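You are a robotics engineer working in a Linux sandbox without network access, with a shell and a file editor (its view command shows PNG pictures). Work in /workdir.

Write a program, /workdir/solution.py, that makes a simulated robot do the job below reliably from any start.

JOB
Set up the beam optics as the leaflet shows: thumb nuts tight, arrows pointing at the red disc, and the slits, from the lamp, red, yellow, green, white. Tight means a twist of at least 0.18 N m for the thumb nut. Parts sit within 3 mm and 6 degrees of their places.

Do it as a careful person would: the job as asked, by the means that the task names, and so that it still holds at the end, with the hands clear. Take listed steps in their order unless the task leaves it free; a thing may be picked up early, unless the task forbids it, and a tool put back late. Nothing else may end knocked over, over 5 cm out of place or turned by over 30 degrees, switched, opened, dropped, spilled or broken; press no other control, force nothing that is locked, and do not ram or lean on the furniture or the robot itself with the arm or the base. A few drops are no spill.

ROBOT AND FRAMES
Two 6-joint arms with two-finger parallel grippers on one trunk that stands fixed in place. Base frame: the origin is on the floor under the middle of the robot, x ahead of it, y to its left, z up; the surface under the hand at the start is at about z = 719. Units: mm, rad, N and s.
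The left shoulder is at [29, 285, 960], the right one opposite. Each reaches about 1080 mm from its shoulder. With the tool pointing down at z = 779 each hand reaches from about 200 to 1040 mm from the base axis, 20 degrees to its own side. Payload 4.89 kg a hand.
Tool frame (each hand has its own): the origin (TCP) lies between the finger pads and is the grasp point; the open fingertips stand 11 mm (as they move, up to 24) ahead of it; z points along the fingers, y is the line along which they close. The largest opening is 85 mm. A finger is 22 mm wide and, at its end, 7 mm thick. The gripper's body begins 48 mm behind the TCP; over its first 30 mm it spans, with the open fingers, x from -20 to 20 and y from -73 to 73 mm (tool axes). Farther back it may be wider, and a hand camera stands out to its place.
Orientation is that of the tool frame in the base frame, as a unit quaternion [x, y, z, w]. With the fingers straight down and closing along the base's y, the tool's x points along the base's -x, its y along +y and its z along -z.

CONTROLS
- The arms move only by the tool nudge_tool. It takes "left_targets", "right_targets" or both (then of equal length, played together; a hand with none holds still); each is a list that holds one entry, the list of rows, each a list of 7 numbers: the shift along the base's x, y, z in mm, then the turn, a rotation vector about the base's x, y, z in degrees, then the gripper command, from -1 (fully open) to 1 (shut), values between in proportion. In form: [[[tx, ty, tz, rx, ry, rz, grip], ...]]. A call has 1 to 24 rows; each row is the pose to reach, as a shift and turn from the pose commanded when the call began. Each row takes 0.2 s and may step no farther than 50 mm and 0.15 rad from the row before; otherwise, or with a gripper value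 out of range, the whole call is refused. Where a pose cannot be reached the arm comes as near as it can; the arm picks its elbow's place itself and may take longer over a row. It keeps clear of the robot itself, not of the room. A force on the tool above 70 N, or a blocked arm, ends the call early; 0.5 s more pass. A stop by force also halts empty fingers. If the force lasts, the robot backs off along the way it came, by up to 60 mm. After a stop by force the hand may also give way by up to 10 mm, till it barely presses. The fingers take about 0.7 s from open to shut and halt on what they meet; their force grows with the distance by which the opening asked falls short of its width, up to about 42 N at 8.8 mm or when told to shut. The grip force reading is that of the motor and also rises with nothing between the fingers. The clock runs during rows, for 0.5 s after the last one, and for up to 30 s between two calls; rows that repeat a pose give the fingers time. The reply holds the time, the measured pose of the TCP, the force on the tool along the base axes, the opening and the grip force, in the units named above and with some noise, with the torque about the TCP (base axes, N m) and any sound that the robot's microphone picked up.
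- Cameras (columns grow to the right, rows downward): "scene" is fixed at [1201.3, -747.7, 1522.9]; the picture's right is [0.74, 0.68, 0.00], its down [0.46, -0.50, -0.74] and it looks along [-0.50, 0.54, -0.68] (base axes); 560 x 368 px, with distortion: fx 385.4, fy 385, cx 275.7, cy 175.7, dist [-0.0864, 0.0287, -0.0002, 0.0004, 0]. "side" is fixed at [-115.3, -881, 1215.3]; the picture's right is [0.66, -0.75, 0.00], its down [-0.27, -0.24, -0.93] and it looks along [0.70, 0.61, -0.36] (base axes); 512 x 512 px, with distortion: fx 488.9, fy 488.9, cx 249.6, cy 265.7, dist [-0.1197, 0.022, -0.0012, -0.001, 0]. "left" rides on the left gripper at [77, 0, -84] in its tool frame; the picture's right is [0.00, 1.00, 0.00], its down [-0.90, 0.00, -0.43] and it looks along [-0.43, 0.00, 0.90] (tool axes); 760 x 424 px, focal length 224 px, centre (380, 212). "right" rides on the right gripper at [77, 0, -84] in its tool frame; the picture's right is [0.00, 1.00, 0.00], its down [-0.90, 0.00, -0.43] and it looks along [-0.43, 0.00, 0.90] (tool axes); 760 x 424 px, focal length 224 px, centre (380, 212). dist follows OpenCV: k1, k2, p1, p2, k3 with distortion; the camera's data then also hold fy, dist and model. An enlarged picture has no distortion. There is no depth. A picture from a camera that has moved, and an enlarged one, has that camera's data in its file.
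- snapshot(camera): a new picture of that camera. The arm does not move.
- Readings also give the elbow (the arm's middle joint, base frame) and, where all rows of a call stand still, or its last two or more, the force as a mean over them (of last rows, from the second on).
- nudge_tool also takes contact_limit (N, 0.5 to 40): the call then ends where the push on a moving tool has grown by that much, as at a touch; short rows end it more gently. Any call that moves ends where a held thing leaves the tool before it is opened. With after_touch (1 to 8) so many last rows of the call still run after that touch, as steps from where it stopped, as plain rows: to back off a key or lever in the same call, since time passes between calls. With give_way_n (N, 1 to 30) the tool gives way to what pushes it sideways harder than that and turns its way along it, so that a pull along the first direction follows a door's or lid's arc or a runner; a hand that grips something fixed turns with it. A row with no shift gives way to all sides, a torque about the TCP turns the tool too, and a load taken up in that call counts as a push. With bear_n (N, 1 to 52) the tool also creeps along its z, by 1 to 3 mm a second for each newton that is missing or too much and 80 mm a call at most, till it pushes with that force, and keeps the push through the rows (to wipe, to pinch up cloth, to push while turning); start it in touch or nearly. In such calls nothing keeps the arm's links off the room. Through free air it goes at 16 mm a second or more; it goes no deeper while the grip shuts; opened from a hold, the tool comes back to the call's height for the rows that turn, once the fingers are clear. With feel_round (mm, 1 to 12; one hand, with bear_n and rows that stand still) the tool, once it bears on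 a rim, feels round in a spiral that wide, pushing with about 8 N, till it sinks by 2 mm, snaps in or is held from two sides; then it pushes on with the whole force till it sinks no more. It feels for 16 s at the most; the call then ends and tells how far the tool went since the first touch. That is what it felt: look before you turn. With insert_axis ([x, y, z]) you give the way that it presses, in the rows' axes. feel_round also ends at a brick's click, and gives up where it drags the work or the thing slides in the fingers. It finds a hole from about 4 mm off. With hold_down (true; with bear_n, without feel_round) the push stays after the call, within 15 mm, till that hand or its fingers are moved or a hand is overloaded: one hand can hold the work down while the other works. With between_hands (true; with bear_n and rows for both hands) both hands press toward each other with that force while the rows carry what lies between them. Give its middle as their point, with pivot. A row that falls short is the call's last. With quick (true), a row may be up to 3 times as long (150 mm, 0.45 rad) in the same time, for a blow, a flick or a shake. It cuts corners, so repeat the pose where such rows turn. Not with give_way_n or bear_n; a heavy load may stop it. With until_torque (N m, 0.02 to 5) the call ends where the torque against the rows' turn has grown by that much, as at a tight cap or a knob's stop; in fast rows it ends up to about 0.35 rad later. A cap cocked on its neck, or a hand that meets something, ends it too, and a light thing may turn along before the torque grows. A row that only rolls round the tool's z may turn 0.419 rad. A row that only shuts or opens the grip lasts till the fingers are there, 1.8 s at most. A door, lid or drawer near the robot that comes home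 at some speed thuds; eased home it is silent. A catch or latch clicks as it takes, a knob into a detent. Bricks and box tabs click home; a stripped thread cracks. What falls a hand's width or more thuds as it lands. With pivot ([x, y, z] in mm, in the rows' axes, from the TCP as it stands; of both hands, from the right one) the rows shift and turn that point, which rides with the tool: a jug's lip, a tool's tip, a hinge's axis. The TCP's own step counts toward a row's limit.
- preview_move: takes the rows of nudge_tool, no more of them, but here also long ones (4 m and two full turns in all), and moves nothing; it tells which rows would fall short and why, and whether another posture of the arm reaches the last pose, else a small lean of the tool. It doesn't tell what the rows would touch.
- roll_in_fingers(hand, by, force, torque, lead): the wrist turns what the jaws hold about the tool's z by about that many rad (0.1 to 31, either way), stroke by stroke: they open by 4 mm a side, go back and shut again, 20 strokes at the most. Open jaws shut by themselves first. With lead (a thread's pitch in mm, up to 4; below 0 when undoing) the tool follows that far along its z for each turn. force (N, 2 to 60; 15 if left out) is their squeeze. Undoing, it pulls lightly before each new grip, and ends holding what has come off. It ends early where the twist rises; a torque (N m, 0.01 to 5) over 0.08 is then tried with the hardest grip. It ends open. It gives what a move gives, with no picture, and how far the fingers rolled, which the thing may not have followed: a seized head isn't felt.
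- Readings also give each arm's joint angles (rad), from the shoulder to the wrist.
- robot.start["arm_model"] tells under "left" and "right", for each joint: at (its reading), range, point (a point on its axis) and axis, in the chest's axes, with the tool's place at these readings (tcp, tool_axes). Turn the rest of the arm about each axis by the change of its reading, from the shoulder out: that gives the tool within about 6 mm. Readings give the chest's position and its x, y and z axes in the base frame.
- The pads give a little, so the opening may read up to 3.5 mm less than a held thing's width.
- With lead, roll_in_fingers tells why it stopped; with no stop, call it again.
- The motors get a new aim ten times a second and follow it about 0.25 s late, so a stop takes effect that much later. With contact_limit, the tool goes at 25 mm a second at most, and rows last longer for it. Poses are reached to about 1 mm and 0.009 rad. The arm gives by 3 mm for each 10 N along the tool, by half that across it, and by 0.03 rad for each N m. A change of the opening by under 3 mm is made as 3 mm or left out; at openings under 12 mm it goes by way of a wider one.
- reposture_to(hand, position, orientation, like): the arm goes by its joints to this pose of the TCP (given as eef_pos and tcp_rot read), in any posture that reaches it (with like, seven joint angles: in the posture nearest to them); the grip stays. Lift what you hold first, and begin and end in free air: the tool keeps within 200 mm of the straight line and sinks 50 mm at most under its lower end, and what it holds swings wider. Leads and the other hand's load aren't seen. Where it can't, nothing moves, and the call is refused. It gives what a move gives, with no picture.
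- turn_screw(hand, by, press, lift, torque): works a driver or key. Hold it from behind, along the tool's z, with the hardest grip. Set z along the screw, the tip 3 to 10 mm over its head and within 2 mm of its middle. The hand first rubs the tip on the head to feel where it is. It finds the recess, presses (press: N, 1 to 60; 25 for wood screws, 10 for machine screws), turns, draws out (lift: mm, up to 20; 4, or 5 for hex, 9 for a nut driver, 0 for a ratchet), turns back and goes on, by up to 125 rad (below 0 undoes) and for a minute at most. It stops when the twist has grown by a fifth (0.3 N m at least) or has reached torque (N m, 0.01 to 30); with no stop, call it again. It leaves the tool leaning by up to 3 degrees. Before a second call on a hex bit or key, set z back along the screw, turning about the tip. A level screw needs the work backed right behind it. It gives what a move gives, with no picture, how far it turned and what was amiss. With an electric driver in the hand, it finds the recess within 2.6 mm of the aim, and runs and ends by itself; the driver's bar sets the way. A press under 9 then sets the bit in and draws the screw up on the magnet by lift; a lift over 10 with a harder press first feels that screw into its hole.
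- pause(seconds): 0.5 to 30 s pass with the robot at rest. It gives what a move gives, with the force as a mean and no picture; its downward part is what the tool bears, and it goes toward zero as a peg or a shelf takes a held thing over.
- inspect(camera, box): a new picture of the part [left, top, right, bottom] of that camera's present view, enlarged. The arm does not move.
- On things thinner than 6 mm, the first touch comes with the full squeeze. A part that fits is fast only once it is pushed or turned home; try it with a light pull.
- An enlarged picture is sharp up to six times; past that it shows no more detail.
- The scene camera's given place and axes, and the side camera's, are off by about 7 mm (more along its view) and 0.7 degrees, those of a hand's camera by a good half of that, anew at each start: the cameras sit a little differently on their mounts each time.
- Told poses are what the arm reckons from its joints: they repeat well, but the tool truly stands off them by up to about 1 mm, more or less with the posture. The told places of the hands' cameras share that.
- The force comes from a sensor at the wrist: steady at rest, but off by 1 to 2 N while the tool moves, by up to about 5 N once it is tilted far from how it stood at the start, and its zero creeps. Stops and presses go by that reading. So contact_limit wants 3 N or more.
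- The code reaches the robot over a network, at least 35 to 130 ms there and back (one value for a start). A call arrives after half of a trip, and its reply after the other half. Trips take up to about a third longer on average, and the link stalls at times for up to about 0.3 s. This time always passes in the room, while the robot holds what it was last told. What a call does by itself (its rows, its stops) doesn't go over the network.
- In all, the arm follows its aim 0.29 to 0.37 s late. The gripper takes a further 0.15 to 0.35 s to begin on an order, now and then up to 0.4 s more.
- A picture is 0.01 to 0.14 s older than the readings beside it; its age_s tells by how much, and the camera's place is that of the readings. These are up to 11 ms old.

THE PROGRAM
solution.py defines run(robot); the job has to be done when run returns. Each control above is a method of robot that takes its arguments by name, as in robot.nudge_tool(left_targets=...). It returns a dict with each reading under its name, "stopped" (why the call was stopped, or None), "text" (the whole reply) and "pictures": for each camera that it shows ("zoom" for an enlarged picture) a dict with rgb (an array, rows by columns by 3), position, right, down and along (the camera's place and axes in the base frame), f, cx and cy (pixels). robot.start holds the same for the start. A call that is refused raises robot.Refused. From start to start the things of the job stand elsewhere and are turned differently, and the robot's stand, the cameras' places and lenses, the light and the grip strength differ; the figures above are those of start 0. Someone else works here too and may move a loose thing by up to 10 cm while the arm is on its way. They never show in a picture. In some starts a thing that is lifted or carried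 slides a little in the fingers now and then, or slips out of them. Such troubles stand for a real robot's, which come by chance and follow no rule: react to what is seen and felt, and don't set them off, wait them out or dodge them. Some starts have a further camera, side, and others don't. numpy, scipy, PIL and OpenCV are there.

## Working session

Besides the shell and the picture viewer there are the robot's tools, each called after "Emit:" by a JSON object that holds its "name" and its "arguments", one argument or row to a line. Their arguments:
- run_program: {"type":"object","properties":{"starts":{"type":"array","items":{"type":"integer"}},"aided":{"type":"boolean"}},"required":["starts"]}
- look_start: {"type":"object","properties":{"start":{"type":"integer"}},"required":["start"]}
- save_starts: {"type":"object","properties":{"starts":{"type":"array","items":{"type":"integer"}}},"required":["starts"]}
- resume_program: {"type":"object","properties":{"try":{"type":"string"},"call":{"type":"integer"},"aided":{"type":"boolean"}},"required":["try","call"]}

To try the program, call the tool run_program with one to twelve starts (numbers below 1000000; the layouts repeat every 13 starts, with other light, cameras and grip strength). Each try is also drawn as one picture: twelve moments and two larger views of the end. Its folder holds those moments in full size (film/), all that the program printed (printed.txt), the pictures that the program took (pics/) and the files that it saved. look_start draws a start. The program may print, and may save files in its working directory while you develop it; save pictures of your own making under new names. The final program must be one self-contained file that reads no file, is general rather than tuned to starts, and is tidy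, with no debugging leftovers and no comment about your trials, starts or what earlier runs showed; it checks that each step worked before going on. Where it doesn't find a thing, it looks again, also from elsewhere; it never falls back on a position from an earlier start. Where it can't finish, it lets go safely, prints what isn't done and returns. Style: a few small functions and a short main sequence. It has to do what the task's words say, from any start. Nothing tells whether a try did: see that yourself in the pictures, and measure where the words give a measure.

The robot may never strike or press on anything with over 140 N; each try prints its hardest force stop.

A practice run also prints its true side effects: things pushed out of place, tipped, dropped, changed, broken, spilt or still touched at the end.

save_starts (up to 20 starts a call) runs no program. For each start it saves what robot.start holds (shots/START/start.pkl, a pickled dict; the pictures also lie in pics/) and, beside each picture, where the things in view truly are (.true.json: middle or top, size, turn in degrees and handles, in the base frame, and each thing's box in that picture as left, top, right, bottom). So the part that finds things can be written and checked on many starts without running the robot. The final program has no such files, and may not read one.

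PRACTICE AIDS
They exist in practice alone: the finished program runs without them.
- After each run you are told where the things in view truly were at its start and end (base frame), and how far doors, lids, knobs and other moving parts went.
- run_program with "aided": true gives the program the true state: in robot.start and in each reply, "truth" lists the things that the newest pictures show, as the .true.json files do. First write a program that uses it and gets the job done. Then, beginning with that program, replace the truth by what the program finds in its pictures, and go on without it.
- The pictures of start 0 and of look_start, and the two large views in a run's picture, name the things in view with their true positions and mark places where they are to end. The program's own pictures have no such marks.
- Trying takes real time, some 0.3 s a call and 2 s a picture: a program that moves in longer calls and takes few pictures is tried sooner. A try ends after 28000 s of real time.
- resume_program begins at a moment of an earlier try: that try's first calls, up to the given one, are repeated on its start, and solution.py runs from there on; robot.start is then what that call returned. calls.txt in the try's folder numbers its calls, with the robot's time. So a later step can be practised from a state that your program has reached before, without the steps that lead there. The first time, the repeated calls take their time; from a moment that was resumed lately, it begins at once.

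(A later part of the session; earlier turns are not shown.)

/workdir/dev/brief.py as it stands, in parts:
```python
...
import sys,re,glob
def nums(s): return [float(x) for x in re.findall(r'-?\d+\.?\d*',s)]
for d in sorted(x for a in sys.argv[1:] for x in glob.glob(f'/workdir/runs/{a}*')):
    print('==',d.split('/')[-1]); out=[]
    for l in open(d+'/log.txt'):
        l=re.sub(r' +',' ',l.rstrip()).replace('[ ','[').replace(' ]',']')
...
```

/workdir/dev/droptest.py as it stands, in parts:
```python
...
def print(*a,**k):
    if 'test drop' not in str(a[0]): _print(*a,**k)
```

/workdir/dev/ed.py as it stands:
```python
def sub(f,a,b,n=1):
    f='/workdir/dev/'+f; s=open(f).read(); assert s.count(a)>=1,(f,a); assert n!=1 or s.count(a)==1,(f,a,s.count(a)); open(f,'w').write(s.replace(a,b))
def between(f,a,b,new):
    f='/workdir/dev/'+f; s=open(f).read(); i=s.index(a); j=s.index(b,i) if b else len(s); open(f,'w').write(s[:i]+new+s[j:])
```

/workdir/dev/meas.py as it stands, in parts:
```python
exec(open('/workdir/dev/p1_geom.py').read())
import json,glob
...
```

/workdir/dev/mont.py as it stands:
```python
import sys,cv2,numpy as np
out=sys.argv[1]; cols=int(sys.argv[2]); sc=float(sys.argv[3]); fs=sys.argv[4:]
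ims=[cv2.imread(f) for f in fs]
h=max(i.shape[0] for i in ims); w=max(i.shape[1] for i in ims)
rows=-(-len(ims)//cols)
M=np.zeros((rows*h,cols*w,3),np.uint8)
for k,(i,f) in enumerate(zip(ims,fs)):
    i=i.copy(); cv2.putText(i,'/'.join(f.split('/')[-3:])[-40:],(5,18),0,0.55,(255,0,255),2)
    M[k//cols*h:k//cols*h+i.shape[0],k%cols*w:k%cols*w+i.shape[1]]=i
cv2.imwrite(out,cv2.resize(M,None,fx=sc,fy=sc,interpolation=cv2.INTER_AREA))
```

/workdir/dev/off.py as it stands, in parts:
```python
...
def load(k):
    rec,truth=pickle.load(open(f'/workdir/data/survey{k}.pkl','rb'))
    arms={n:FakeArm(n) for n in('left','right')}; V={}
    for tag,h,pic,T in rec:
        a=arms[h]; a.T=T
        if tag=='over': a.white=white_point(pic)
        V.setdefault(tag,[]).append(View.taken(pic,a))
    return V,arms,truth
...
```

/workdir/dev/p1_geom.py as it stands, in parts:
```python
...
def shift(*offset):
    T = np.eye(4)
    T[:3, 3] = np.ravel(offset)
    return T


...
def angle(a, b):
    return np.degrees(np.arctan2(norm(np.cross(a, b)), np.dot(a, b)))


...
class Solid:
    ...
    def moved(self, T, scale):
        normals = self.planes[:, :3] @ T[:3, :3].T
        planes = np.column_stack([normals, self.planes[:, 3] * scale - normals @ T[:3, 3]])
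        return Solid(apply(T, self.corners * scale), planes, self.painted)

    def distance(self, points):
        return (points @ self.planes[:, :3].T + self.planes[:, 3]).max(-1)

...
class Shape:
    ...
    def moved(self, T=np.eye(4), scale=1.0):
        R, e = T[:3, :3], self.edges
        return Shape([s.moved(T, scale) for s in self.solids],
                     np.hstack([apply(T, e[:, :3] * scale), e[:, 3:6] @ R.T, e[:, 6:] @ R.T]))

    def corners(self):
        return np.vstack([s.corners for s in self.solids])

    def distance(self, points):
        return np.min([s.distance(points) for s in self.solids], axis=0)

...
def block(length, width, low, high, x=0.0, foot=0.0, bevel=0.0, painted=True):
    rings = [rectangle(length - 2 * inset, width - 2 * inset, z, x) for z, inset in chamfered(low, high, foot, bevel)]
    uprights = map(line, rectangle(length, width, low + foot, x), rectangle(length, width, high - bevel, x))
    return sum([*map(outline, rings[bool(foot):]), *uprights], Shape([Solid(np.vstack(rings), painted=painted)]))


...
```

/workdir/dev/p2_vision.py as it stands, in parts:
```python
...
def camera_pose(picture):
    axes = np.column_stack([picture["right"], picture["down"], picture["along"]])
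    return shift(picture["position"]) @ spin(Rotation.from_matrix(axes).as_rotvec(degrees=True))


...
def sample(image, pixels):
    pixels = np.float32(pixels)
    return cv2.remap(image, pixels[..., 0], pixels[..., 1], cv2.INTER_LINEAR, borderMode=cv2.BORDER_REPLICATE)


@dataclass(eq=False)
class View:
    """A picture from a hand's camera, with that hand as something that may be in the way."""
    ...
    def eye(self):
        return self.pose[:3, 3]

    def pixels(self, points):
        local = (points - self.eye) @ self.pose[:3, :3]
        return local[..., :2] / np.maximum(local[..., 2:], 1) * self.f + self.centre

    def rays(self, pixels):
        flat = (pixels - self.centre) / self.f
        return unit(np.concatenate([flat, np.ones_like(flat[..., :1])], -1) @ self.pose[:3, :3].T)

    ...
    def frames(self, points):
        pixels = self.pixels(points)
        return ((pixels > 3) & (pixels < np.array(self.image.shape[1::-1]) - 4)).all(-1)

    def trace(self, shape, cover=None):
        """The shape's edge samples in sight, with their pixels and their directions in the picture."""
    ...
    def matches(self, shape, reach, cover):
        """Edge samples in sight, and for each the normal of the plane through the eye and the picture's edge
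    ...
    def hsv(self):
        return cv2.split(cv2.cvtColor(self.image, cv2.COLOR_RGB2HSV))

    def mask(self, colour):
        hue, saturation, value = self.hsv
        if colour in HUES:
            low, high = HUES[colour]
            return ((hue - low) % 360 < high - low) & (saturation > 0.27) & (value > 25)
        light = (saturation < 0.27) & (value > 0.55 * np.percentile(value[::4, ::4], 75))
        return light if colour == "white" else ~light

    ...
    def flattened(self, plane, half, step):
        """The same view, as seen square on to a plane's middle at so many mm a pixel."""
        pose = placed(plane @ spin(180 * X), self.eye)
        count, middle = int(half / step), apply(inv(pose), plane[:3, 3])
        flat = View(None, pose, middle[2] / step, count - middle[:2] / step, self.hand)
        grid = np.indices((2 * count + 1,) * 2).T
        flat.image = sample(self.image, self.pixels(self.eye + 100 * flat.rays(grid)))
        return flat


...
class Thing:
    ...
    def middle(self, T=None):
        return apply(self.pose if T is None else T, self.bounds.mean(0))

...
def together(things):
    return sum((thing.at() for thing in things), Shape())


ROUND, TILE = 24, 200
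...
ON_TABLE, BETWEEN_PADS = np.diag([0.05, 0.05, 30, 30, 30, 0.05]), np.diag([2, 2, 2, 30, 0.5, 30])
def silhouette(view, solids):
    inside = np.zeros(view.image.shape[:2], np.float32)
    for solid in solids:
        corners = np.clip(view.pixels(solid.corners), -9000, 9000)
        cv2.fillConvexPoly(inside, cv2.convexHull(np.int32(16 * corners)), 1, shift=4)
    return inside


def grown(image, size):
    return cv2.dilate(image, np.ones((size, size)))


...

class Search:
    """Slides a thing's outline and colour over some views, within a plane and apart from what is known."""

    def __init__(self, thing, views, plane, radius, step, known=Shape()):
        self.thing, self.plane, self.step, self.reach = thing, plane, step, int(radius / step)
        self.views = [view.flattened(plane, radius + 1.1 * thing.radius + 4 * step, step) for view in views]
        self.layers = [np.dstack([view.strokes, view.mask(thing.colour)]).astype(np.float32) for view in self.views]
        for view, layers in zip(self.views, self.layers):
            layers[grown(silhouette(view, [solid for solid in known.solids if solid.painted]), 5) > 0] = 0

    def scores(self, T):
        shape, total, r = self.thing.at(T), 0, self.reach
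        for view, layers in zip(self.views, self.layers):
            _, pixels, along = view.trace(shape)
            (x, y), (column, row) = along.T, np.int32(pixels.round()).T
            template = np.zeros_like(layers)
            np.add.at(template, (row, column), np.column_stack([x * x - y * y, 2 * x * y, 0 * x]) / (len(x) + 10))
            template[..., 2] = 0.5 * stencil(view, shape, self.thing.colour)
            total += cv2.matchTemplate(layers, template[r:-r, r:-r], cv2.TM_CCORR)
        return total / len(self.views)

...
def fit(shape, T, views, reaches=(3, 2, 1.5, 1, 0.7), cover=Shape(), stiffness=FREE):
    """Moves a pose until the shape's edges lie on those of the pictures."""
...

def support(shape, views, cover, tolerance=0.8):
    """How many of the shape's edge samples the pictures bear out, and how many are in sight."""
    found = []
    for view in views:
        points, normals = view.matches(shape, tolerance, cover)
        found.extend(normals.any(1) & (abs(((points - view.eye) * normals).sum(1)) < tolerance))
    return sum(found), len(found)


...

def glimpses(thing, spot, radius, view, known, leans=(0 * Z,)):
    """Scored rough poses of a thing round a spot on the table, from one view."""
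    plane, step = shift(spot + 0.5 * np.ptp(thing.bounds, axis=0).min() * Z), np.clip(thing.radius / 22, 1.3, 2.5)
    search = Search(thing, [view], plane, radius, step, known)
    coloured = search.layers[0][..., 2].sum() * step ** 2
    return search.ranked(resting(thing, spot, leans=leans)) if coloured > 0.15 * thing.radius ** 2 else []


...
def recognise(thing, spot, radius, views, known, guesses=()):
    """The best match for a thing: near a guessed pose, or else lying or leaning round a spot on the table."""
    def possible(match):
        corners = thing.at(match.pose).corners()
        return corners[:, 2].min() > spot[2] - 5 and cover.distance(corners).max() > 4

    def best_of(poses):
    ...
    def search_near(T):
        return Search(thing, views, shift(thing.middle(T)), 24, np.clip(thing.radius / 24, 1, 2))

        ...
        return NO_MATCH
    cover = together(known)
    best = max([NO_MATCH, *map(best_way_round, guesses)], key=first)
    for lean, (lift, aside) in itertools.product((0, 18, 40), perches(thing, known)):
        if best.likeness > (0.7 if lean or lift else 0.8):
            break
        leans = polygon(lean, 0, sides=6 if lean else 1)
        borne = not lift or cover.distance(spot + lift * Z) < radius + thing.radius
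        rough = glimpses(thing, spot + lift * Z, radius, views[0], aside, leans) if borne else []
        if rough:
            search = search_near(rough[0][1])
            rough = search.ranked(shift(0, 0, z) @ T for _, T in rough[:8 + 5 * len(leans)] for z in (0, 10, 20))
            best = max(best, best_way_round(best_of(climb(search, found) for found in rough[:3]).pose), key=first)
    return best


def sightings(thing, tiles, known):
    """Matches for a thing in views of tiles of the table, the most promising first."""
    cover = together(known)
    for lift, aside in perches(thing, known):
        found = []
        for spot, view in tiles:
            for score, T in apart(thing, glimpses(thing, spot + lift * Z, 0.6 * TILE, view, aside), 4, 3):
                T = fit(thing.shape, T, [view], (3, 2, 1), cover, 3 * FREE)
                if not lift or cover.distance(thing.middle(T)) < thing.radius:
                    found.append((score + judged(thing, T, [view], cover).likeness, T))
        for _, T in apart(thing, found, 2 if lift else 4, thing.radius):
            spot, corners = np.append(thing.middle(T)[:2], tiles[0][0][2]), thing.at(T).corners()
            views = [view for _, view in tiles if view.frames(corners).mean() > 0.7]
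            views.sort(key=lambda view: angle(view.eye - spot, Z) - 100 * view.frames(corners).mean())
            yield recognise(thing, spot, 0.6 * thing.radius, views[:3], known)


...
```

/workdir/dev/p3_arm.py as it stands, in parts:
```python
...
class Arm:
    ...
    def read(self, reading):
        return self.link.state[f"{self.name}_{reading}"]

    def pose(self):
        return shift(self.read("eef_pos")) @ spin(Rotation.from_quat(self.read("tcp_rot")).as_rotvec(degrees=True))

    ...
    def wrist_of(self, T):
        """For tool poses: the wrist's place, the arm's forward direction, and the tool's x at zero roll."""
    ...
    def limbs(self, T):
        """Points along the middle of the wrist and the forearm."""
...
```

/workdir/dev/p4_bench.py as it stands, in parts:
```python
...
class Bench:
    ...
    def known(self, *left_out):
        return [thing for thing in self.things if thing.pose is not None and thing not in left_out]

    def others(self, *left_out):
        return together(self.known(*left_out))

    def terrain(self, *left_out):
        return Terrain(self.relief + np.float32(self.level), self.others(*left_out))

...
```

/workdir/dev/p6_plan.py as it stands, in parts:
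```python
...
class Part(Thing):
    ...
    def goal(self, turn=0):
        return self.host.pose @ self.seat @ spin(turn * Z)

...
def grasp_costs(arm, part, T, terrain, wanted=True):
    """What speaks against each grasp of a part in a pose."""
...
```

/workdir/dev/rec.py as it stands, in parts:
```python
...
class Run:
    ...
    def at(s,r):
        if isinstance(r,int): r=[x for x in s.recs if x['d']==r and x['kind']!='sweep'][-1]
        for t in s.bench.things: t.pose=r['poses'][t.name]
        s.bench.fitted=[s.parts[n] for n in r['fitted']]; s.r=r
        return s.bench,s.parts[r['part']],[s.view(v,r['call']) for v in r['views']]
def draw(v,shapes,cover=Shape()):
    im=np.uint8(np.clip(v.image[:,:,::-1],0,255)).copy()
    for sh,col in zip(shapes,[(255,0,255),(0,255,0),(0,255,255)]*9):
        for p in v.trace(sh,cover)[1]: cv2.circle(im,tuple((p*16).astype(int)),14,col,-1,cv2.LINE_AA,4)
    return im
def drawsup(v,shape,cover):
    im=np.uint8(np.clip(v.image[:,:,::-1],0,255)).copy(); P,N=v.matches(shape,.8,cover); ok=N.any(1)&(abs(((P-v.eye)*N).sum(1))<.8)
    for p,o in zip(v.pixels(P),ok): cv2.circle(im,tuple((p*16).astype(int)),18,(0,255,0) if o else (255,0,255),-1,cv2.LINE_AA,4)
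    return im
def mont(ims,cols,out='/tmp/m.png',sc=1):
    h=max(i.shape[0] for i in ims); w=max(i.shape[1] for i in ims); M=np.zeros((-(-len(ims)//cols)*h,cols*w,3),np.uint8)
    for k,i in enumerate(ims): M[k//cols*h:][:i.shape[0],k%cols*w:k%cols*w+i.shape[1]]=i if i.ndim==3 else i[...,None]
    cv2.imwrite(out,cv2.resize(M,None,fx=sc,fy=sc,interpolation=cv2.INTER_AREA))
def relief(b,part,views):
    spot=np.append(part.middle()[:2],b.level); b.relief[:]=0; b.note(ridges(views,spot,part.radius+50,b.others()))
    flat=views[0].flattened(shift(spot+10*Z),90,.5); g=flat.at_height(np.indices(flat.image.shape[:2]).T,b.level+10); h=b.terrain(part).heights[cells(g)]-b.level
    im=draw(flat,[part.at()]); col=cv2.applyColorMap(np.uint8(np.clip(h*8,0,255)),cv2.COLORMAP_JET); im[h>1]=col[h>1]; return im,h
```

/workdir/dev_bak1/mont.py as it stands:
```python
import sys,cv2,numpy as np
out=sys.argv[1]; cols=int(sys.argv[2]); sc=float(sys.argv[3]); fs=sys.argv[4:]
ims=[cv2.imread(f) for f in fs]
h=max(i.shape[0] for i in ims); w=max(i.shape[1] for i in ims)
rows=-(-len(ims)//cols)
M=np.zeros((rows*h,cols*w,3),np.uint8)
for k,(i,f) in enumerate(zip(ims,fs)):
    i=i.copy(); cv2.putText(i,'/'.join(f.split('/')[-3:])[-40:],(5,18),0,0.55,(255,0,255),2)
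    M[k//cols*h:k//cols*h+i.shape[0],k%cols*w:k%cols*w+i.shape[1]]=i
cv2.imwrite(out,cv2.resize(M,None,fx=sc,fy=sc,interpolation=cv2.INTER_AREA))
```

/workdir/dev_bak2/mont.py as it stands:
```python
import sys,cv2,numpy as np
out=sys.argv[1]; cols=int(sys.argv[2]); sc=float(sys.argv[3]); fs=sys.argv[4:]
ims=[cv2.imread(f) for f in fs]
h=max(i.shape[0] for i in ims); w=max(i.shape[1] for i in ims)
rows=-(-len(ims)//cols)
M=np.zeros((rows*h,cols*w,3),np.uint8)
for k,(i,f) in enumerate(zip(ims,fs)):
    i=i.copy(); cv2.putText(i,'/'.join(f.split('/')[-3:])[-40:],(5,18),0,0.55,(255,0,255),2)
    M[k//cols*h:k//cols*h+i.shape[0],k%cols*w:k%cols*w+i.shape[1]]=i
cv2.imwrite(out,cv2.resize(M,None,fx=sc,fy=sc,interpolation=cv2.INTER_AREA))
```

```bash
cd /workdir; cat > /tmp/t.py <<'E'
exec(open('/workdir/dev/rec.py').read())
ims=[];S=[]
for d in sorted(glob.glob('/workdir/runs/019*')):
    R=Run(d.split('/')[-1])
    for r in R.recs:
        if r['kind']!='align': continue
        P=r['poses']; p=R.parts[r['part']]
        h=(P[p.name]-P[p.host.name]@p.seat)[2,3]
        if h>p.entry: continue
        b,p,(v,)=R.at(r); axes=np.kron(np.eye(2),r['tool'][:3,:3]); cover=b.others(p)
        T=fit(p.shape,p.pose,[v],(3,3,2,2,1.5,1,.7),cover,axes@BETWEEN_PADS@axes.T); f,c=support(p.at(T),[v],cover)
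        S.append((round(f/max(c,1),2),c,d[-2:],r['d'],p.name[:8],round(h)))
        if f<.72*c:
            im=drawsup(v,p.at(T),cover)[:,168:592].copy(); cv2.putText(im,str(S[-1]).replace('np.float64',''),(5,20),0,.55,(0,0,255),2); ims.append(im)
print(len(S)); print([tuple(map(str,s)) for s in sorted(S)[:25]]); mont(ims[:12],4,sc=.7)
E
python /tmp/t.py | tr -d "'"
```

```text
95
[(0.0, 21, 57, 78, yellow s, 19), (0.64, 39, 59, 59, collimat, 4), (0.65, 82, 57, 39, collimat, 14), (0.77, 26, 65, 92, green sl, 1), (0.78, 23, 59, 43, collimat, -1), (0.83, 29, 58, 74, white sl, -1), (0.88, 17, 61, 87, white sl, 0), (0.88, 26, 65, 95, green sl, 1), (0.88, 77, 59, 35, thumb nu, 7), (0.88, 341, 59, 8, blue hou, 1), (0.89, 19, 61, 66, yellow s, 0), (0.89, 306, 61, 6, blue hou, 1), (0.89, 340, 57, 8, blue hou, 1), (0.9, 40, 61, 96, green sl, 0), (0.9, 42, 58, 81, green sl, 0), (0.9, 42, 62, 91, green sl, 1), (0.91, 43, 62, 68, yellow s, 0), (0.91, 333, 58, 9, orange h, 1), (0.92, 26, 57, 64, red slit, 1), (0.92, 61, 62, 36, thumb nu, 7), (0.92, 263, 65, 11, orange h, 2), (0.92, 306, 62, 11, orange h, 2), (0.92, 337, 55, 8, blue hou, 1), (0.93, 30, 58, 42, collimat, -1), (0.93, 41, 55, 37, collimat, -2)]
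```

View /tmp/m.png

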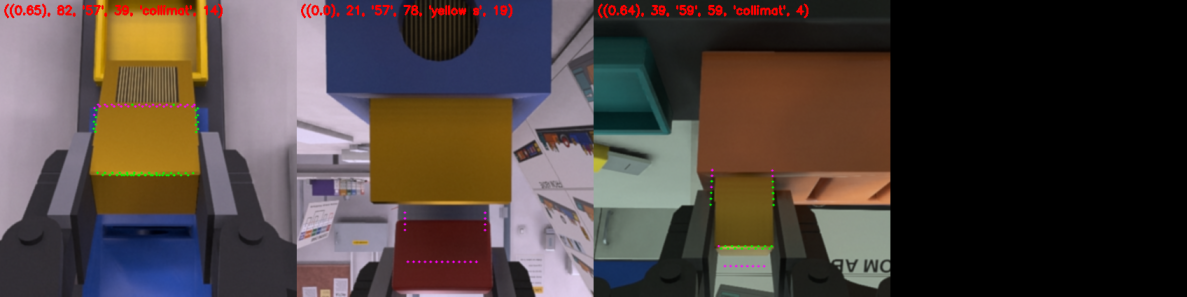

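```bash
cd /workdir; cat > /tmp/t.py <<'E'
exec(open('/workdir/dev/rec.py').read())
ims=[]
for tag,d in (('019_start57',26),('019_start59',21),('019_start65',14)):
    R=Run(tag); b,p,views=R.at(d); m=p.middle(); spot=np.append(m[:2],b.level); t=time.time()
    M=recognise(p,spot,40,views,b.known(p),[p.pose]); p.pose=M.pose; print(tag,M.likeness,p.middle(M.pose),angle(M.pose[:3,2],Z),time.time()-t)
    ims+=[draw(v,[p.at(M.pose)],b.others(p))[:,168:592] for v in views]+[relief(b,p,views)[0]]
    ter=b.terrain(p); print([grasp_costs(a,p,p.pose,ter).min() for a in b.arms])
    b.relief[:]=0; ter=b.terrain(p); print([grasp_costs(a,p,p.pose,ter).min() for a in b.arms])
mont(ims,4,sc=.75)
E
python /tmp/t.py
```

```text
019_start57 0.847457627118644 [738.06 347.99 732.53] 89.76513761890317 0.6132745742797852
[np.float64(inf), np.float64(inf)]
[np.float64(inf), np.float64(inf)]
019_start59 0.8243243243243243 [761.31  55.87 727.36] 90.21981275410641 0.5898778438568115
[np.float64(inf), np.float64(inf)]
[np.float64(inf), np.float64(inf)]
019_start65 0.8210116731517509 [856.13 -35.98 730.97] 88.06497666248688 2.0203497409820557
[np.float64(inf), np.float64(inf)]
[np.float64(inf), np.float64(inf)]
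```

View /tmp/m.png

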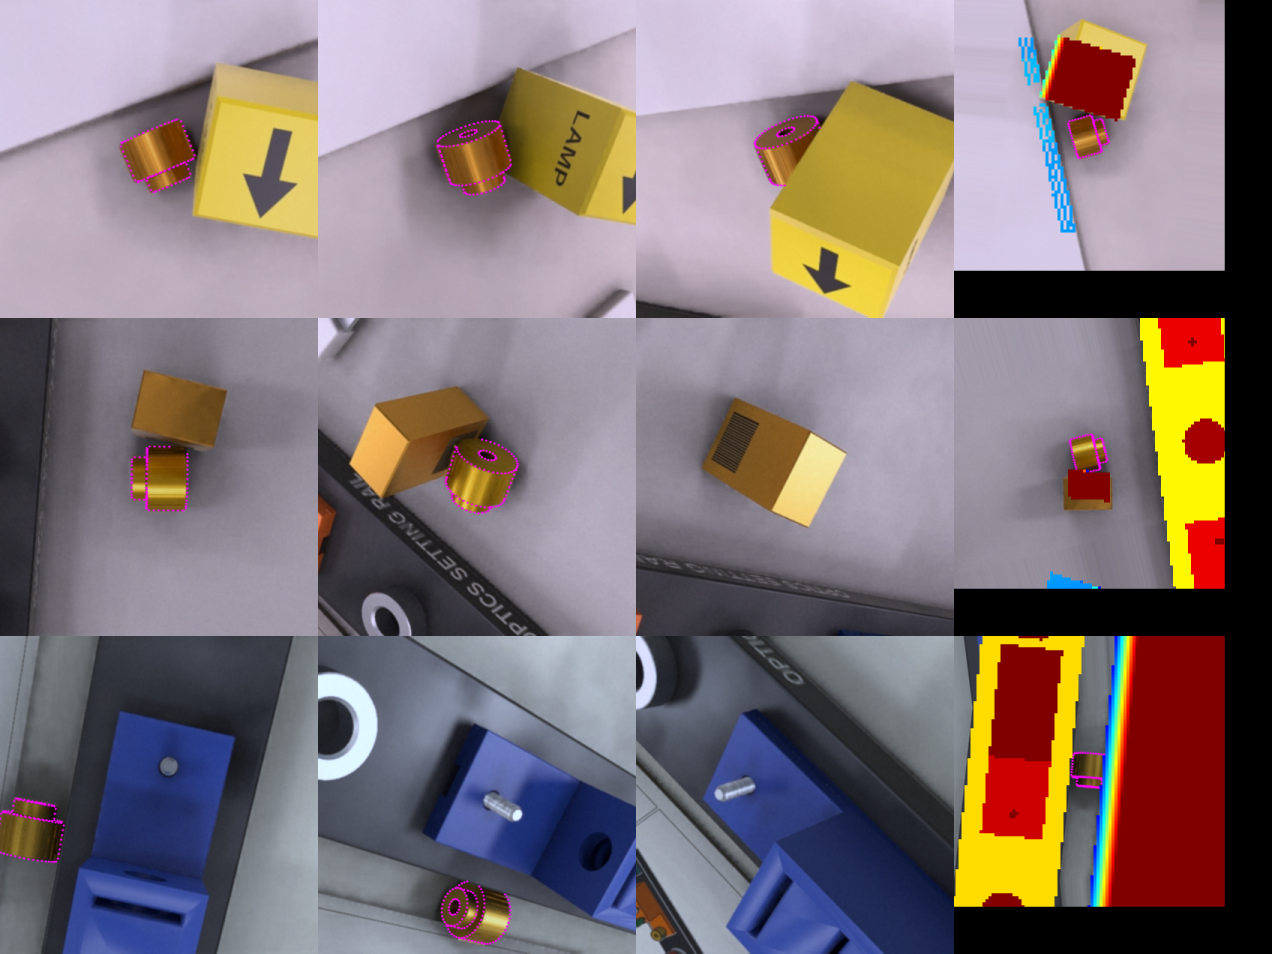

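```bash
cd /workdir; cat > /tmp/t.py <<'E'
exec(open('/workdir/dev/rec.py').read())
for d in sorted(glob.glob('/workdir/runs/019*')+glob.glob('/workdir/runs/018_start5[346]')+glob.glob('/workdir/runs/018_start6[04]')):
    R=Run(d.split('/')[-1]); H={}
    rs=[r for r in R.recs if r['kind']=='examine' and r['part'] in('green slit card','white slit card')]
    for r in rs:
        P=r['poses']
        if P[r['part']] is None or norm((P[r['part']]-P['orange housing'])[:2,3])>30: continue
        b,p,views=R.at(r)
        for n in ('orange housing','thumb nut of the orange housing','collimator of the orange housing'):
            t=R.parts[n]
            if t not in b.fitted: continue
            for v in views:
                m=cv2.erode(silhouette(v,t.at().solids),np.ones((7,7)))>0
                if n[0]=='o': m&=grown(silhouette(v,together([x for x in b.fitted+[p] if x is not t]).solids),31)==0
                elif n[0]=='c': m=(cv2.erode(silhouette(v,block(20,30,29,50).moved(t.pose,b.scale).solids),np.ones((7,7)))>0)
                m&=v.hsv[1]>.27
                H.setdefault(n[:3],[]).append((v.hsv[0][m]+30)%360-30)
        if len(H.get('ora',[]))>=6: break
    print(d[-11:],*[f"{k} {np.percentile(np.concatenate(x),[5,25,50,75,95]).round()}" for k,x in H.items()])
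E
python /tmp/t.py
```

```text
018_start53 ora [17. 20. 22. 23. 25.] thu [19. 35. 39. 39. 44.] col [15. 23. 36. 37. 67.]
018_start54 ora [13. 15. 17. 18. 20.] thu [22. 35. 38. 38. 38.] col [15. 23. 32. 33. 42.]
018_start56 ora [19. 21. 23. 24. 26.] thu [24. 33. 37. 38. 38.] col [18. 23. 32. 33. 33.]
018_start60 ora [24. 25. 27. 28. 29.] thu [27. 40. 48. 49. 50.] col [26. 31. 44. 45. 52.]
018_start64 ora [19. 24. 26. 27. 28.] thu [24. 37. 42. 46. 52.] col [24. 32. 42. 46. 52.]
019_start55 ora [ 7. 12. 14. 16. 17.] thu [ 16.  31.  43.  45. 127.] col [30. 36. 46. 47. 53.]
019_start57 ora [16. 18. 19. 20. 22.] col [23. 30. 42. 43. 48.]
019_start58 ora [21. 23. 25. 26. 27.] thu [23. 33. 43. 43. 44.] col [28. 35. 48. 49. 74.]
019_start59 ora [ 9. 13. 14. 16. 18.] thu [14. 26. 38. 44. 44.] col [16. 23. 34. 35. 39.]
019_start61 ora [20. 24. 25. 27. 28.] thu [25. 34. 51. 52. 64.] col [27. 32. 51. 52. 52.]
019_start62 ora [22. 25. 26. 28. 29.] thu [22. 30. 42. 44. 49.] col [22. 30. 40. 40. 41.]
019_start63 ora [27. 29. 30. 31. 32.] thu [25. 31. 42. 48. 49.] col [25. 34. 47. 47. 55.]
019_start65 ora [ 25.  27.  29.  30. 140.] thu [24. 29. 44. 45. 45.] col [29. 40. 49. 57. 64.]
```

```bash
cd /workdir; python dev/brief.py 019_start61 | grep ^white | cut -c560-1600; python dev/brief.py 019_start65 | grep "^collimator blue" | cut -c600-1200; python dev/mont.py /tmp/a.png 2 0.55 runs/019_start61/d071* runs/019_start61/d073* runs/019_start62/d024* runs/019_start62/d025* runs/019_start65/d033* runs/019_start65/d036*  runs/019_start58/d063* runs/019_start58/d067* runs/019_start57/d098* runs/019_start65/d029*
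```

```text
tilt 39', '0.54 d76 [756 -43 799] tilt 108', '0.63 d76 [760 -67 819] tilt 40'] | ex 0.37 d76 [748 -114 748] tilt 43 | ex 0.34 d77 [711 -14 778] tilt 156 | ex 0.55 d78 [908 102 752] tilt 25 | ex 0.46 d79 [896 150 799] tilt 80 | ex 0.52 d80 [896 -12 792] tilt 100 | ex 0.46 d81 [894 -8 793] tilt 76 | sweep white slit card ['0.63 d82 [674 14 748] tilt 180', '0.41 d82 [559 241 762] tilt 172', '0.44 d82 [778 -440 796] tilt 104', '0.45 d82 [738 -425 761] tilt 176', '0.46 d82 [789 -384 796] tilt 100'] | ex 0.82 d82 [674 13 747] tilt 179 | Ls353(45/45) | R185(45/45) | v-0 | H0.41(z-0,0deg) | ok
] | sweep thumb nut of the blue housing ['0.54 d39 [856 -37 730] tilt 91', '0.44 d39 [771 -298 782] tilt 73', '0.55 d39 [856 -37 730] tilt 91', '0.55 d39 [775 -305 772] tilt 83', '0.45 d39 [781 -311 809] tilt 80', '0.55 d39 [772 -304 766] tilt 99'] | ex 0.94 d39 [702 2 742] tilt 0 | L19(0/0) | v1 | ok
```

View /tmp/a.png

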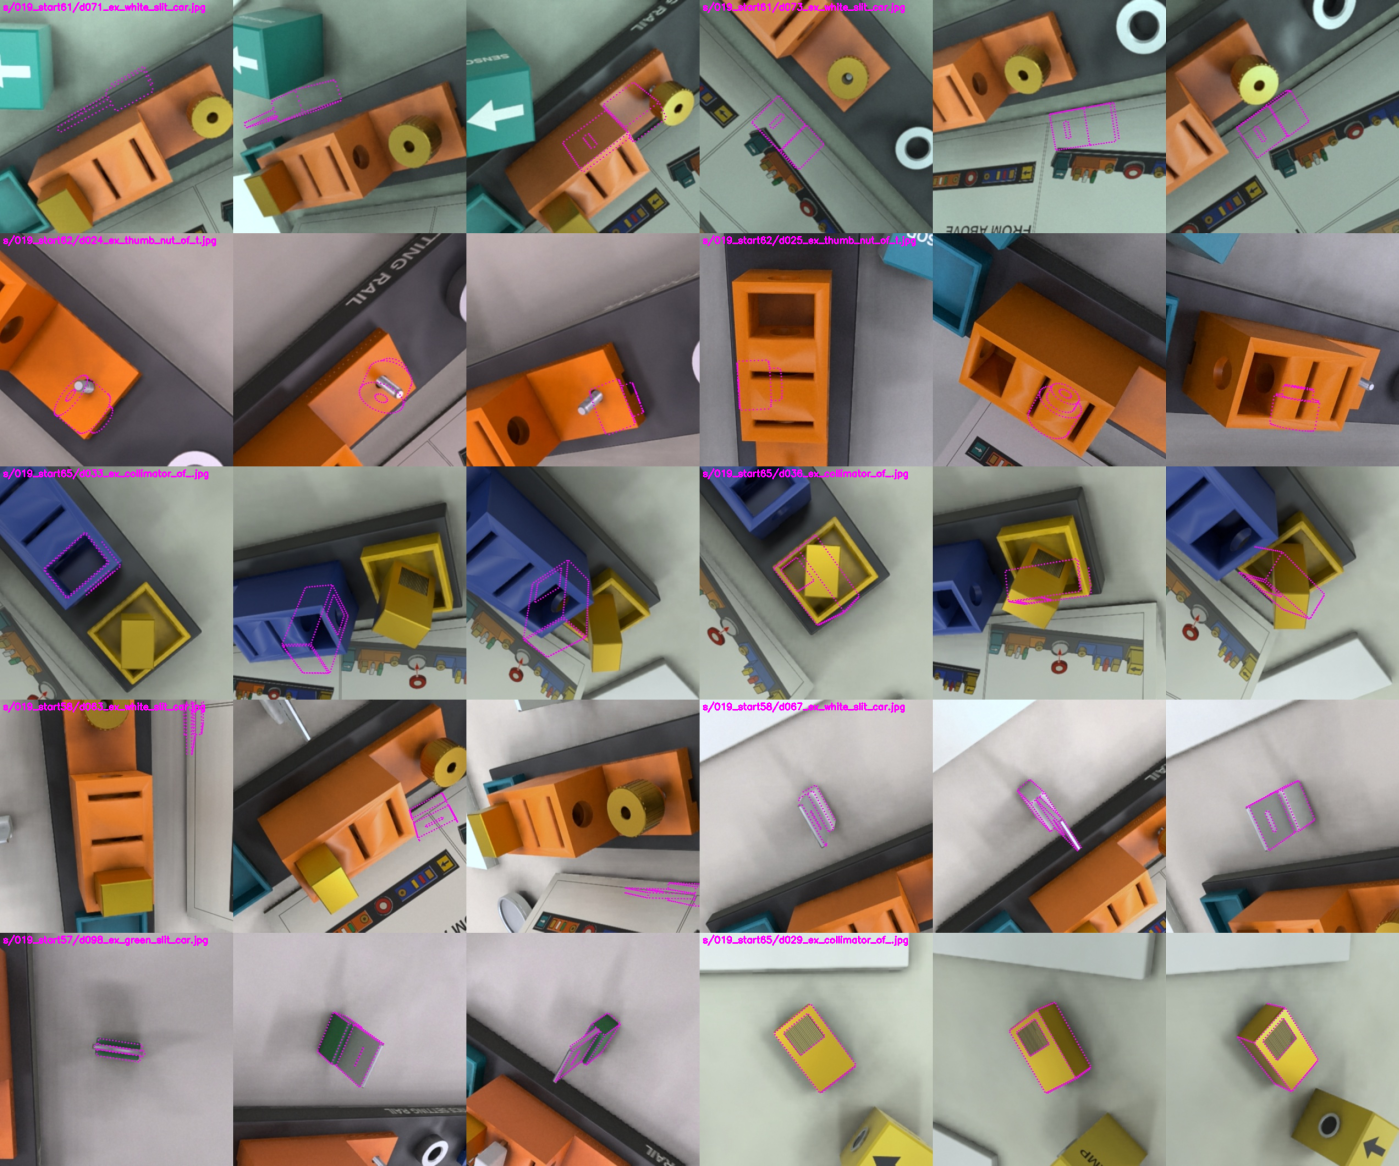

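```bash
cd /workdir; cat > /tmp/t.py <<'E'
exec(open('/workdir/dev/rec.py').read())
fs=[]
for tag,d in (('019_start57',98),('019_start58',67),('019_start65',29)):
    R=Run(tag); b,p,views=R.at(d); c0=R.r['call']
    k=next(i for i in range(c0,c0+30) if R.calls[i][2])
    for c in R.calls[k-1:k+3]: print(tag,c[0],c[1],(c[2] or '')[:130],c[3],c[4][:80])
    n=sum(c[0]=='inspect' for c in R.calls[:k]); name,j=R.pics[n-1]; fs.append(cv2.imread(name+'.png')); print(j['position'],j['along'],b.level)
mont(fs,3,sc=.6)
E
python /tmp/t.py
```

```text
019_start57 nudge_tool 2258.2  [[-0.5, 0.4, 0.4], [-1.1, -2.5, 3.1]] 
019_start57 nudge_tool 2262.8 stopped in row 19 (right hand): the arm was blocked (forearm on something outside); the commanded pose is now the measured one [[-0.9, 0.1, 0.1], [-1.5, -3.3, 4.2]] hardest press of base, trunk or arm so far: 81 N
stops so far: 1
stopped in row 
019_start57 nudge_tool 2264.2  [[-1.0, 0.6, 0.2], [-1.2, -2.7, 3.3]] hardest press of base, trunk or arm so far: 81 N
stops so far: 1
019_start57 nudge_tool 2266.1  [[-0.8, 0.6, 0.2], [-1.0, -3.1, 2.9]] hardest press of base, trunk or arm so far: 81 N
stops so far: 1
[773.1, -58.5, 908.1] [0.5718, -0.0126, -0.8203] 719.4376436241458
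019_start58 nudge_tool 1597.5  [[-0.2, 2.8, 0.5], [-0.3, 0.5, -0.3]] 
019_start58 nudge_tool 1603.1 stopped in row 19 (left hand): the arm was blocked (forearm on something outside); the commanded pose is now the measured one [[-0.6, 2.0, -0.1], [0.0, 0.1, 0.0]] hardest press of base, trunk or arm so far: 75 N
stops so far: 1
stopped in row 
019_start58 nudge_tool 1604.5  [[-0.5, 2.4, -0.3], [-0.6, 0.4, -0.2]] hardest press of base, trunk or arm so far: 75 N
stops so far: 1
019_start58 nudge_tool 1606.5  [[-0.7, 2.5, 0.3], [-0.3, 0.1, 0.0]] hardest press of base, trunk or arm so far: 75 N
stops so far: 1
[777.7, 2.5, 904.1] [0.5723, 0.0147, -0.8199] 714.7684641117092
019_start65 nudge_tool 738.1  [[-1.1, 0.6, 2.7], [-0.2, 0.0, -0.6]] 
019_start65 nudge_tool 740.5 stopped in row 9 (left hand): the force on the tool changed by as much as was asked; the commanded pose now lies on the row's line [[-1.4, 0.2, 3.4], [-0.2, -0.2, -0.2]] stopped in row 9 (left hand): the force on the tool changed by as much as was as
019_start65 nudge_tool 741.9  [[-0.7, 0.2, 2.8], [-0.3, 0.1, -0.3]] 
019_start65 nudge_tool 743.8  [[-1.0, 0.2, 2.3], [-0.2, -0.1, -0.3]] 
[785.1, 370.0, 898.2] [-0.2913, -0.1705, -0.9413] 717.8450428990305
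```

View /tmp/m.png

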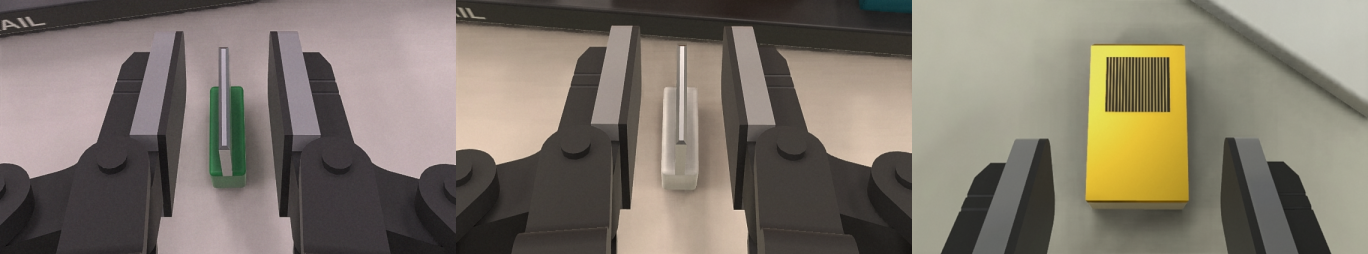

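```bash
cd /workdir; cat > /tmp/t.py <<'E'
exec(open('/workdir/dev/rec.py').read())
for tag,d,short in (('019_start57',98,12.6),('019_start58',67,22.1),('019_start65',29,21.7)):
    R=Run(tag); b,p,views=R.at(d); c0=R.r['call']
    k=next(i for i in range(c0,c0+30) if R.calls[i][2]); a=b.arms['right' in R.calls[k][2]]
    n=sum(c[0]=='inspect' for c in R.calls[:k]); name,j=R.pics[n-1]
    T=camera_pose(j)@inv(a.camera); T=shift(0,0,short-30-np.ptp(p.at().corners()[:,2])/2)@T
    print(tag,T[:3,3]-b.level*Z,T[:3,2],'back',a.wrist_of(T)[2],a.hand,a.wrist,a.offset,a.upper,a.fore); print((a.limbs(T)-b.level*Z).round().tolist())
import collections
for d in sorted(glob.glob('/workdir/runs/01[789]*')):
    try: calls=pickle.load(open(d+'/records.pkl','rb'))[1]
    except Exception: continue
    x=[c[2][:90] for c in calls if c[2] and 'blocked' in c[2]]; h=[l for c in calls[-3:] for l in c[4].split('\n') if 'hardest' in l][-1:]
    if x or h: print(d[-11:],x,h)
E
python /tmp/t.py; python - <<'E'
import pickle,glob
s=pickle.load(open(sorted(glob.glob('/workdir/shots/*/start.pkl'))[0],'rb')); m=s['arm_model']['left']
for p,a in zip(m['point'],m['axis']): print(p,a)
print(m['tcp'])
E
```

```text
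019_start57 [809.03 -57.41  37.72] [ 0.87 -0.03 -0.49] back [-0.49 -0.21 -0.85] 241.96688000000003 99.98366 134.14709 424.9671513721419 391.98681354905534
[[574.0, -59.0, 115.0], [550.0, -70.0, 73.0], [576.0, -132.0, 73.0], [602.0, -193.0, 73.0], [574.0, -205.0, 123.0], [547.0, -216.0, 174.0], [510.0, -232.0, 242.0]]
019_start58 [812.08   2.84  46.39] [ 0.87  0.03 -0.49] back [-0.48  0.24 -0.84] 241.96749999999997 100.03688000000001 -134.07021 425.0099212400456 391.9785889537923
[[578.0, 9.0, 124.0], [553.0, 21.0, 82.0], [583.0, 81.0, 82.0], [614.0, 140.0, 82.0], [584.0, 156.0, 130.0], [553.0, 171.0, 178.0], [513.0, 191.0, 242.0]]
019_start65 [780.59 368.67  48.22] [-0.61 -0.37 -0.7 ] back [-0.71 -0.14  0.69] 241.96749999999997 100.03688000000001 -134.07021 425.0099212400456 391.9785889537923
[[892.0, 451.0, 253.0], [856.0, 444.0, 287.0], [843.0, 509.0, 287.0], [830.0, 575.0, 287.0], [773.0, 564.0, 301.0], [717.0, 552.0, 314.0], [643.0, 537.0, 332.0]]
019_start57 ['stopped in row 19 (right hand): the arm was blocked (forearm on something outside); the co'] ['hardest press of base, trunk or arm so far: 81 N']
019_start58 ['stopped in row 19 (left hand): the arm was blocked (forearm on something outside); the com'] ['hardest press of base, trunk or arm so far: 75 N']
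[60.0, 420.0, 0.0] [0.0, 0.0, -1.0]
[29.4, 285.4, 0.0] [0.2215, 0.9752, 0.0]
[29.4, 285.4, 0.0] [0.0, 0.0, 0.0]
[97.5, 404.3, 423.1] [0.2215, 0.9752, 0.0]
[463.0, 321.3, 308.4] [-0.2215, -0.9752, 0.0]
[434.9, 197.4, 308.4] [0.9752, -0.2215, 0.0006]
[532.5, 175.2, 208.5] [-0.0006, 0.0004, 1.0]
[532.6, 175.2, 66.5]
```

View /workdir/start0/pics/000_side.png

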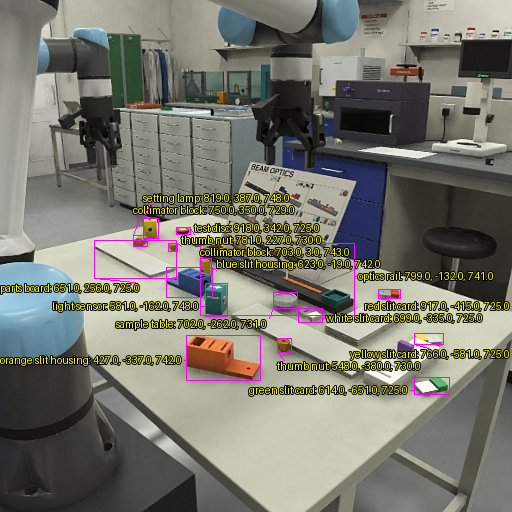

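```bash
cd /workdir; cat > /tmp/t.py <<'E'
exec(open('/workdir/dev/rec.py').read())
R=Run('019_start65'); r=R.recs[1]; b,p,views=R.at(r)
for t in b.things[2:]: print(t.name,t.middle().round(),round(angle(t.pose[:3,2],Z)),end='; ')
ims=[]
for tag in ('019_start65','019_start58','019_start62'):
    R=Run(tag); r=R.recs[0]; b,p,views=R.at(r); tiles=list(zip(r['spots'],views)); P=R.recs[1]['poses']
    for n in ('blue housing','orange housing'): R.parts[n].pose=P[n]
    p=R.parts['lamp']; print()
    for k,m in enumerate(sightings(p,tiles,b.known())):
        if m.pose is None: continue
        print(tag,round(m.likeness,2),p.middle(m.pose).round(),round(angle(m.pose[:3,2],Z)))
        if k==0 or m.likeness>.7:
            vs=[v for v in views if v.frames(p.at(m.pose).corners()).mean()>.7][:3]
            for v in vs:
                c=v.pixels(p.middle(m.pose)).astype(int); im=cv2.copyMakeBorder(drawsup(v,p.at(m.pose),b.others()),60,60,60,60,0)[c[1]:c[1]+120,c[0]:c[0]+120]; ims.append(cv2.resize(im,None,fx=2,fy=2))
        if m.likeness>.7 or (tag[-2:]!='65'): break
mont(ims,5)
E
python /tmp/t.py
```

```text
spare card [ 634. -588.  749.] 3; blue housing [623. -19. 741.] 0; orange housing [ 426. -336.  742.] 0; thumb nut of the blue housing [780. 226. 729.] 3; thumb nut of the orange housing [ 547. -379.  729.] 3; collimator of the blue housing [750. 350. 729.] 90; collimator of the orange housing [702.   4. 743.] 2; red slit card [ 917. -415.  725.] 93; yellow slit card [ 765. -581.  725.] 92; white slit card [ 699. -334.  724.] 90; green slit card [ 612. -650.  724.] 89; lamp [816.  80. 779.] 155; sensor [ 580. -162.  748.] 0; sample table [ 702. -262.  731.] 3; red disc [918. 341. 723.] 1; 
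019_start65 0.61 [818. 387. 749.] 1
019_start65 0.05 [747. 350. 779.] 73
019_start65 0.51 [ 414. -309.  764.] 124
019_start65 0.52 [ 416. -310.  770.] 158
019_start65 0.78 [816.  80. 779.] 155

019_start58 0.64 [808. 363. 746.] 1

019_start62 0.61 [769. 572. 754.] 0
```

View /tmp/m.png

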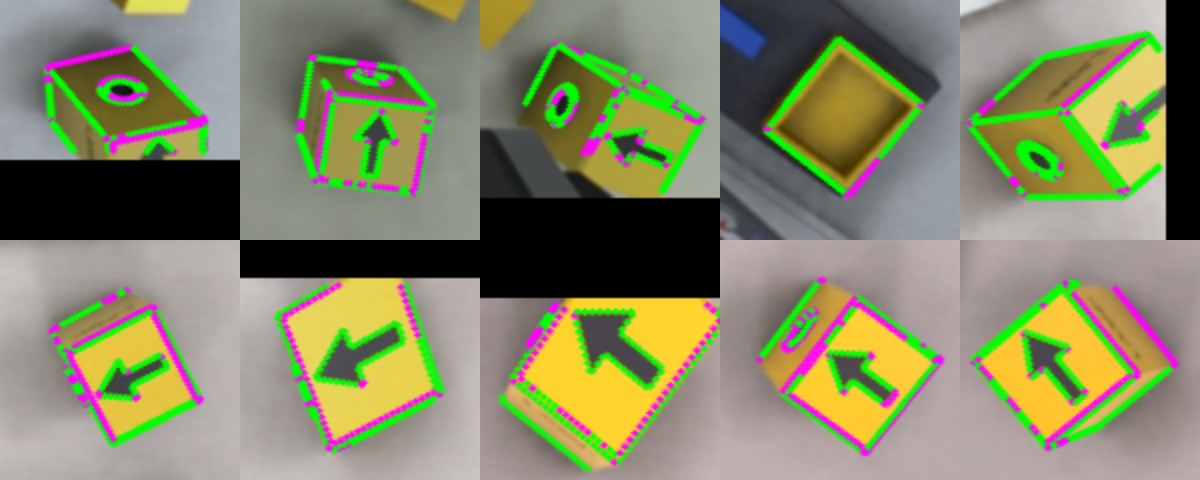

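```bash
cd /workdir; cat > /tmp/e.py <<'E'
exec(open('/workdir/dev/ed.py').read())
sub('p1_geom.py','''@dataclass
class Shape:''','''@dataclass(eq=False)
class Shape:''')
between('p2_vision.py','class Search:','    def scores(','''@lru_cache(64)
def explained(view, cover):
    """The pixels at which a view has edges anyway, as they are those of known things."""
    _, pixels, along = view.trace(cover)
    marks, reach = np.zeros(view.image.shape[:2], np.float32), view.f / 300
    cv2.polylines(marks, np.int32(16 * np.stack([pixels - reach * along, pixels + reach * along], 1)), False, 1, shift=4)
    return grown(marks, 5 if reach > 2 else 3)


class Search:
    """Slides a thing's outline and colour over some views, within a plane and leaving some solids aside."""

    def __init__(self, thing, views, plane, radius, step, cover=Shape(), aside=Shape()):
        self.thing, self.plane, self.step, self.reach = thing, plane, step, int(radius / step)
        self.views = [view.flattened(plane, radius + 1.1 * thing.radius + 4 * step, step) for view in views]
        self.layers = [np.dstack([view.strokes, view.mask(thing.colour)]).astype(np.float32) for view in self.views]
        for view, flat, layers in zip(views, self.views, self.layers):
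            layers[grown(silhouette(flat, [solid for solid in aside.solids if solid.painted]), 5) > 0] = 0
            layers[grown(sample(explained(view, cover), flat.pixels_in(view)), 3) > 0.5, :2] *= 0.3

''')
sub('p2_vision.py','''        flat = View(None, pose, middle[2] / step, count - middle[:2] / step, self.hand)
        grid = np.indices((2 * count + 1,) * 2).T
        flat.image = sample(self.image, self.pixels(self.eye + 100 * flat.rays(grid)))
        return flat
''','''        flat = View(np.empty((2 * count + 1,) * 2), pose, middle[2] / step, count - middle[:2] / step, self.hand)
        flat.image = sample(self.image, flat.pixels_in(self))
        return flat

    def pixels_in(self, other):
        """Where each of its pixels lies in another view from the same place."""
        return other.pixels(self.eye + 100 * self.rays(np.indices(self.image.shape[1::-1]).T))
''')
between('p2_vision.py','def support(','Match = ','''def support(shape, views, cover):
    """How many of the shape's edge samples the pictures bear out, and how many they could."""
    found = []
    for view in views:
        tolerance = max(0.8, 1.3 * norm(shape.edges[0, :3] - view.eye) / view.f)
        points, normals = view.matches(shape, tolerance, cover)
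        borne_out = normals.any(1) & (abs(((points - view.eye) * normals).sum(1)) < tolerance)
        column, row = np.int32(view.pixels(points).round()).T
        found.extend(borne_out[explained(view, cover)[row, column] == 0])
    return sum(found), len(found)


''')
sub('p2_vision.py','''def glimpses(thing, spot, radius, view, known, leans=(0 * Z,)):''','''def glimpses(thing, spot, radius, view, cover, aside, leans=(0 * Z,)):''')
sub('p2_vision.py','''    search = Search(thing, [view], plane, radius, step, known)''','''    search = Search(thing, [view], plane, radius, step, cover, aside)''')
sub('p2_vision.py','''views[0], aside, leans)''','''views[0], cover, aside, leans)''')
sub('p2_vision.py','''0.6 * TILE, view, aside)''','''0.6 * TILE, view, cover, aside)''')
sub('p2_vision.py','''24, np.clip(thing.radius / 24, 1, 2))''','''24, np.clip(thing.radius / 24, 1, 2), cover)''')
sub('p2_vision.py','''        corners = thing.at(match.pose).corners()
        return corners[:, 2].min() > spot[2] - 5 and cover.distance(corners).max() > 4
''','''        points = thing.at(match.pose).edges[:, :3]
        height, buried = points[:, 2].min() - spot[2], cover.distance(thing.middle(match.pose)) < -5
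        return height > -5 and (height < 32 or cover.distance(points).min() < 4) and not buried
''')
E
python /tmp/e.py; cat > dev/t_exam.py <<'E'
"""re-run recognise on the examine records of some runs; compare with the log"""
exec(open('/workdir/dev/rec.py').read())
import re
for tag in sys.argv[1:]:
    R=Run(tag); L={}
    for l in open(R.dir+'/log.txt'):
        if l.startswith('  examine'):
            n=[float(x) for x in re.findall(r'-?\d+\.?\d*',l)]; L[int(n[1])]=n
    for r in R.recs:
        if r['kind']!='examine' or not r['views'] or r['d'] not in L: continue
        b,p,views=R.at(r); m=p.middle(); spot=np.append(m[:2],b.level); t=time.time(); n=L[r['d']]
        M=recognise(p,spot,40,views,b.known(p),[T for T in (p.pose,p.goal()) if norm((p.middle(T)-m)[:2])<30])
        same=M.pose is not None and len(n)>4 and norm(p.middle(M.pose)-n[2:5])<3 and abs(angle(M.pose[:3,2],Z)-n[5])<6
        print(tag[-2:],r['d'],p.name[:8].replace(' ','_'),n[0],round(M.likeness,2),'same' if same else 'DIFF',round(time.time()-t),'' if M.pose is None else p.middle(M.pose).round(),'' if M.pose is None else round(angle(M.pose[:3,2],Z)),flush=True)
E
(python dev/t_exam.py 019_start55 019_start57 019_start58 019_start59 > /tmp/x1.txt 2>&1 &  python dev/t_exam.py 019_start65 019_start61 019_start62 019_start63 > /tmp/x2.txt 2>&1; wait); cat /tmp/x1.txt /tmp/x2.txt | awk '!($6=="same" && $5>=0.72) && !($4<0.62 && $5<0.42)' | cut -c1-90; cat /tmp/x[12].txt | wc -l
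```

```text
Still running in the background as job /tmp/bash_jobs.1000/dd1e95a0bad4 (pid 4893).
```

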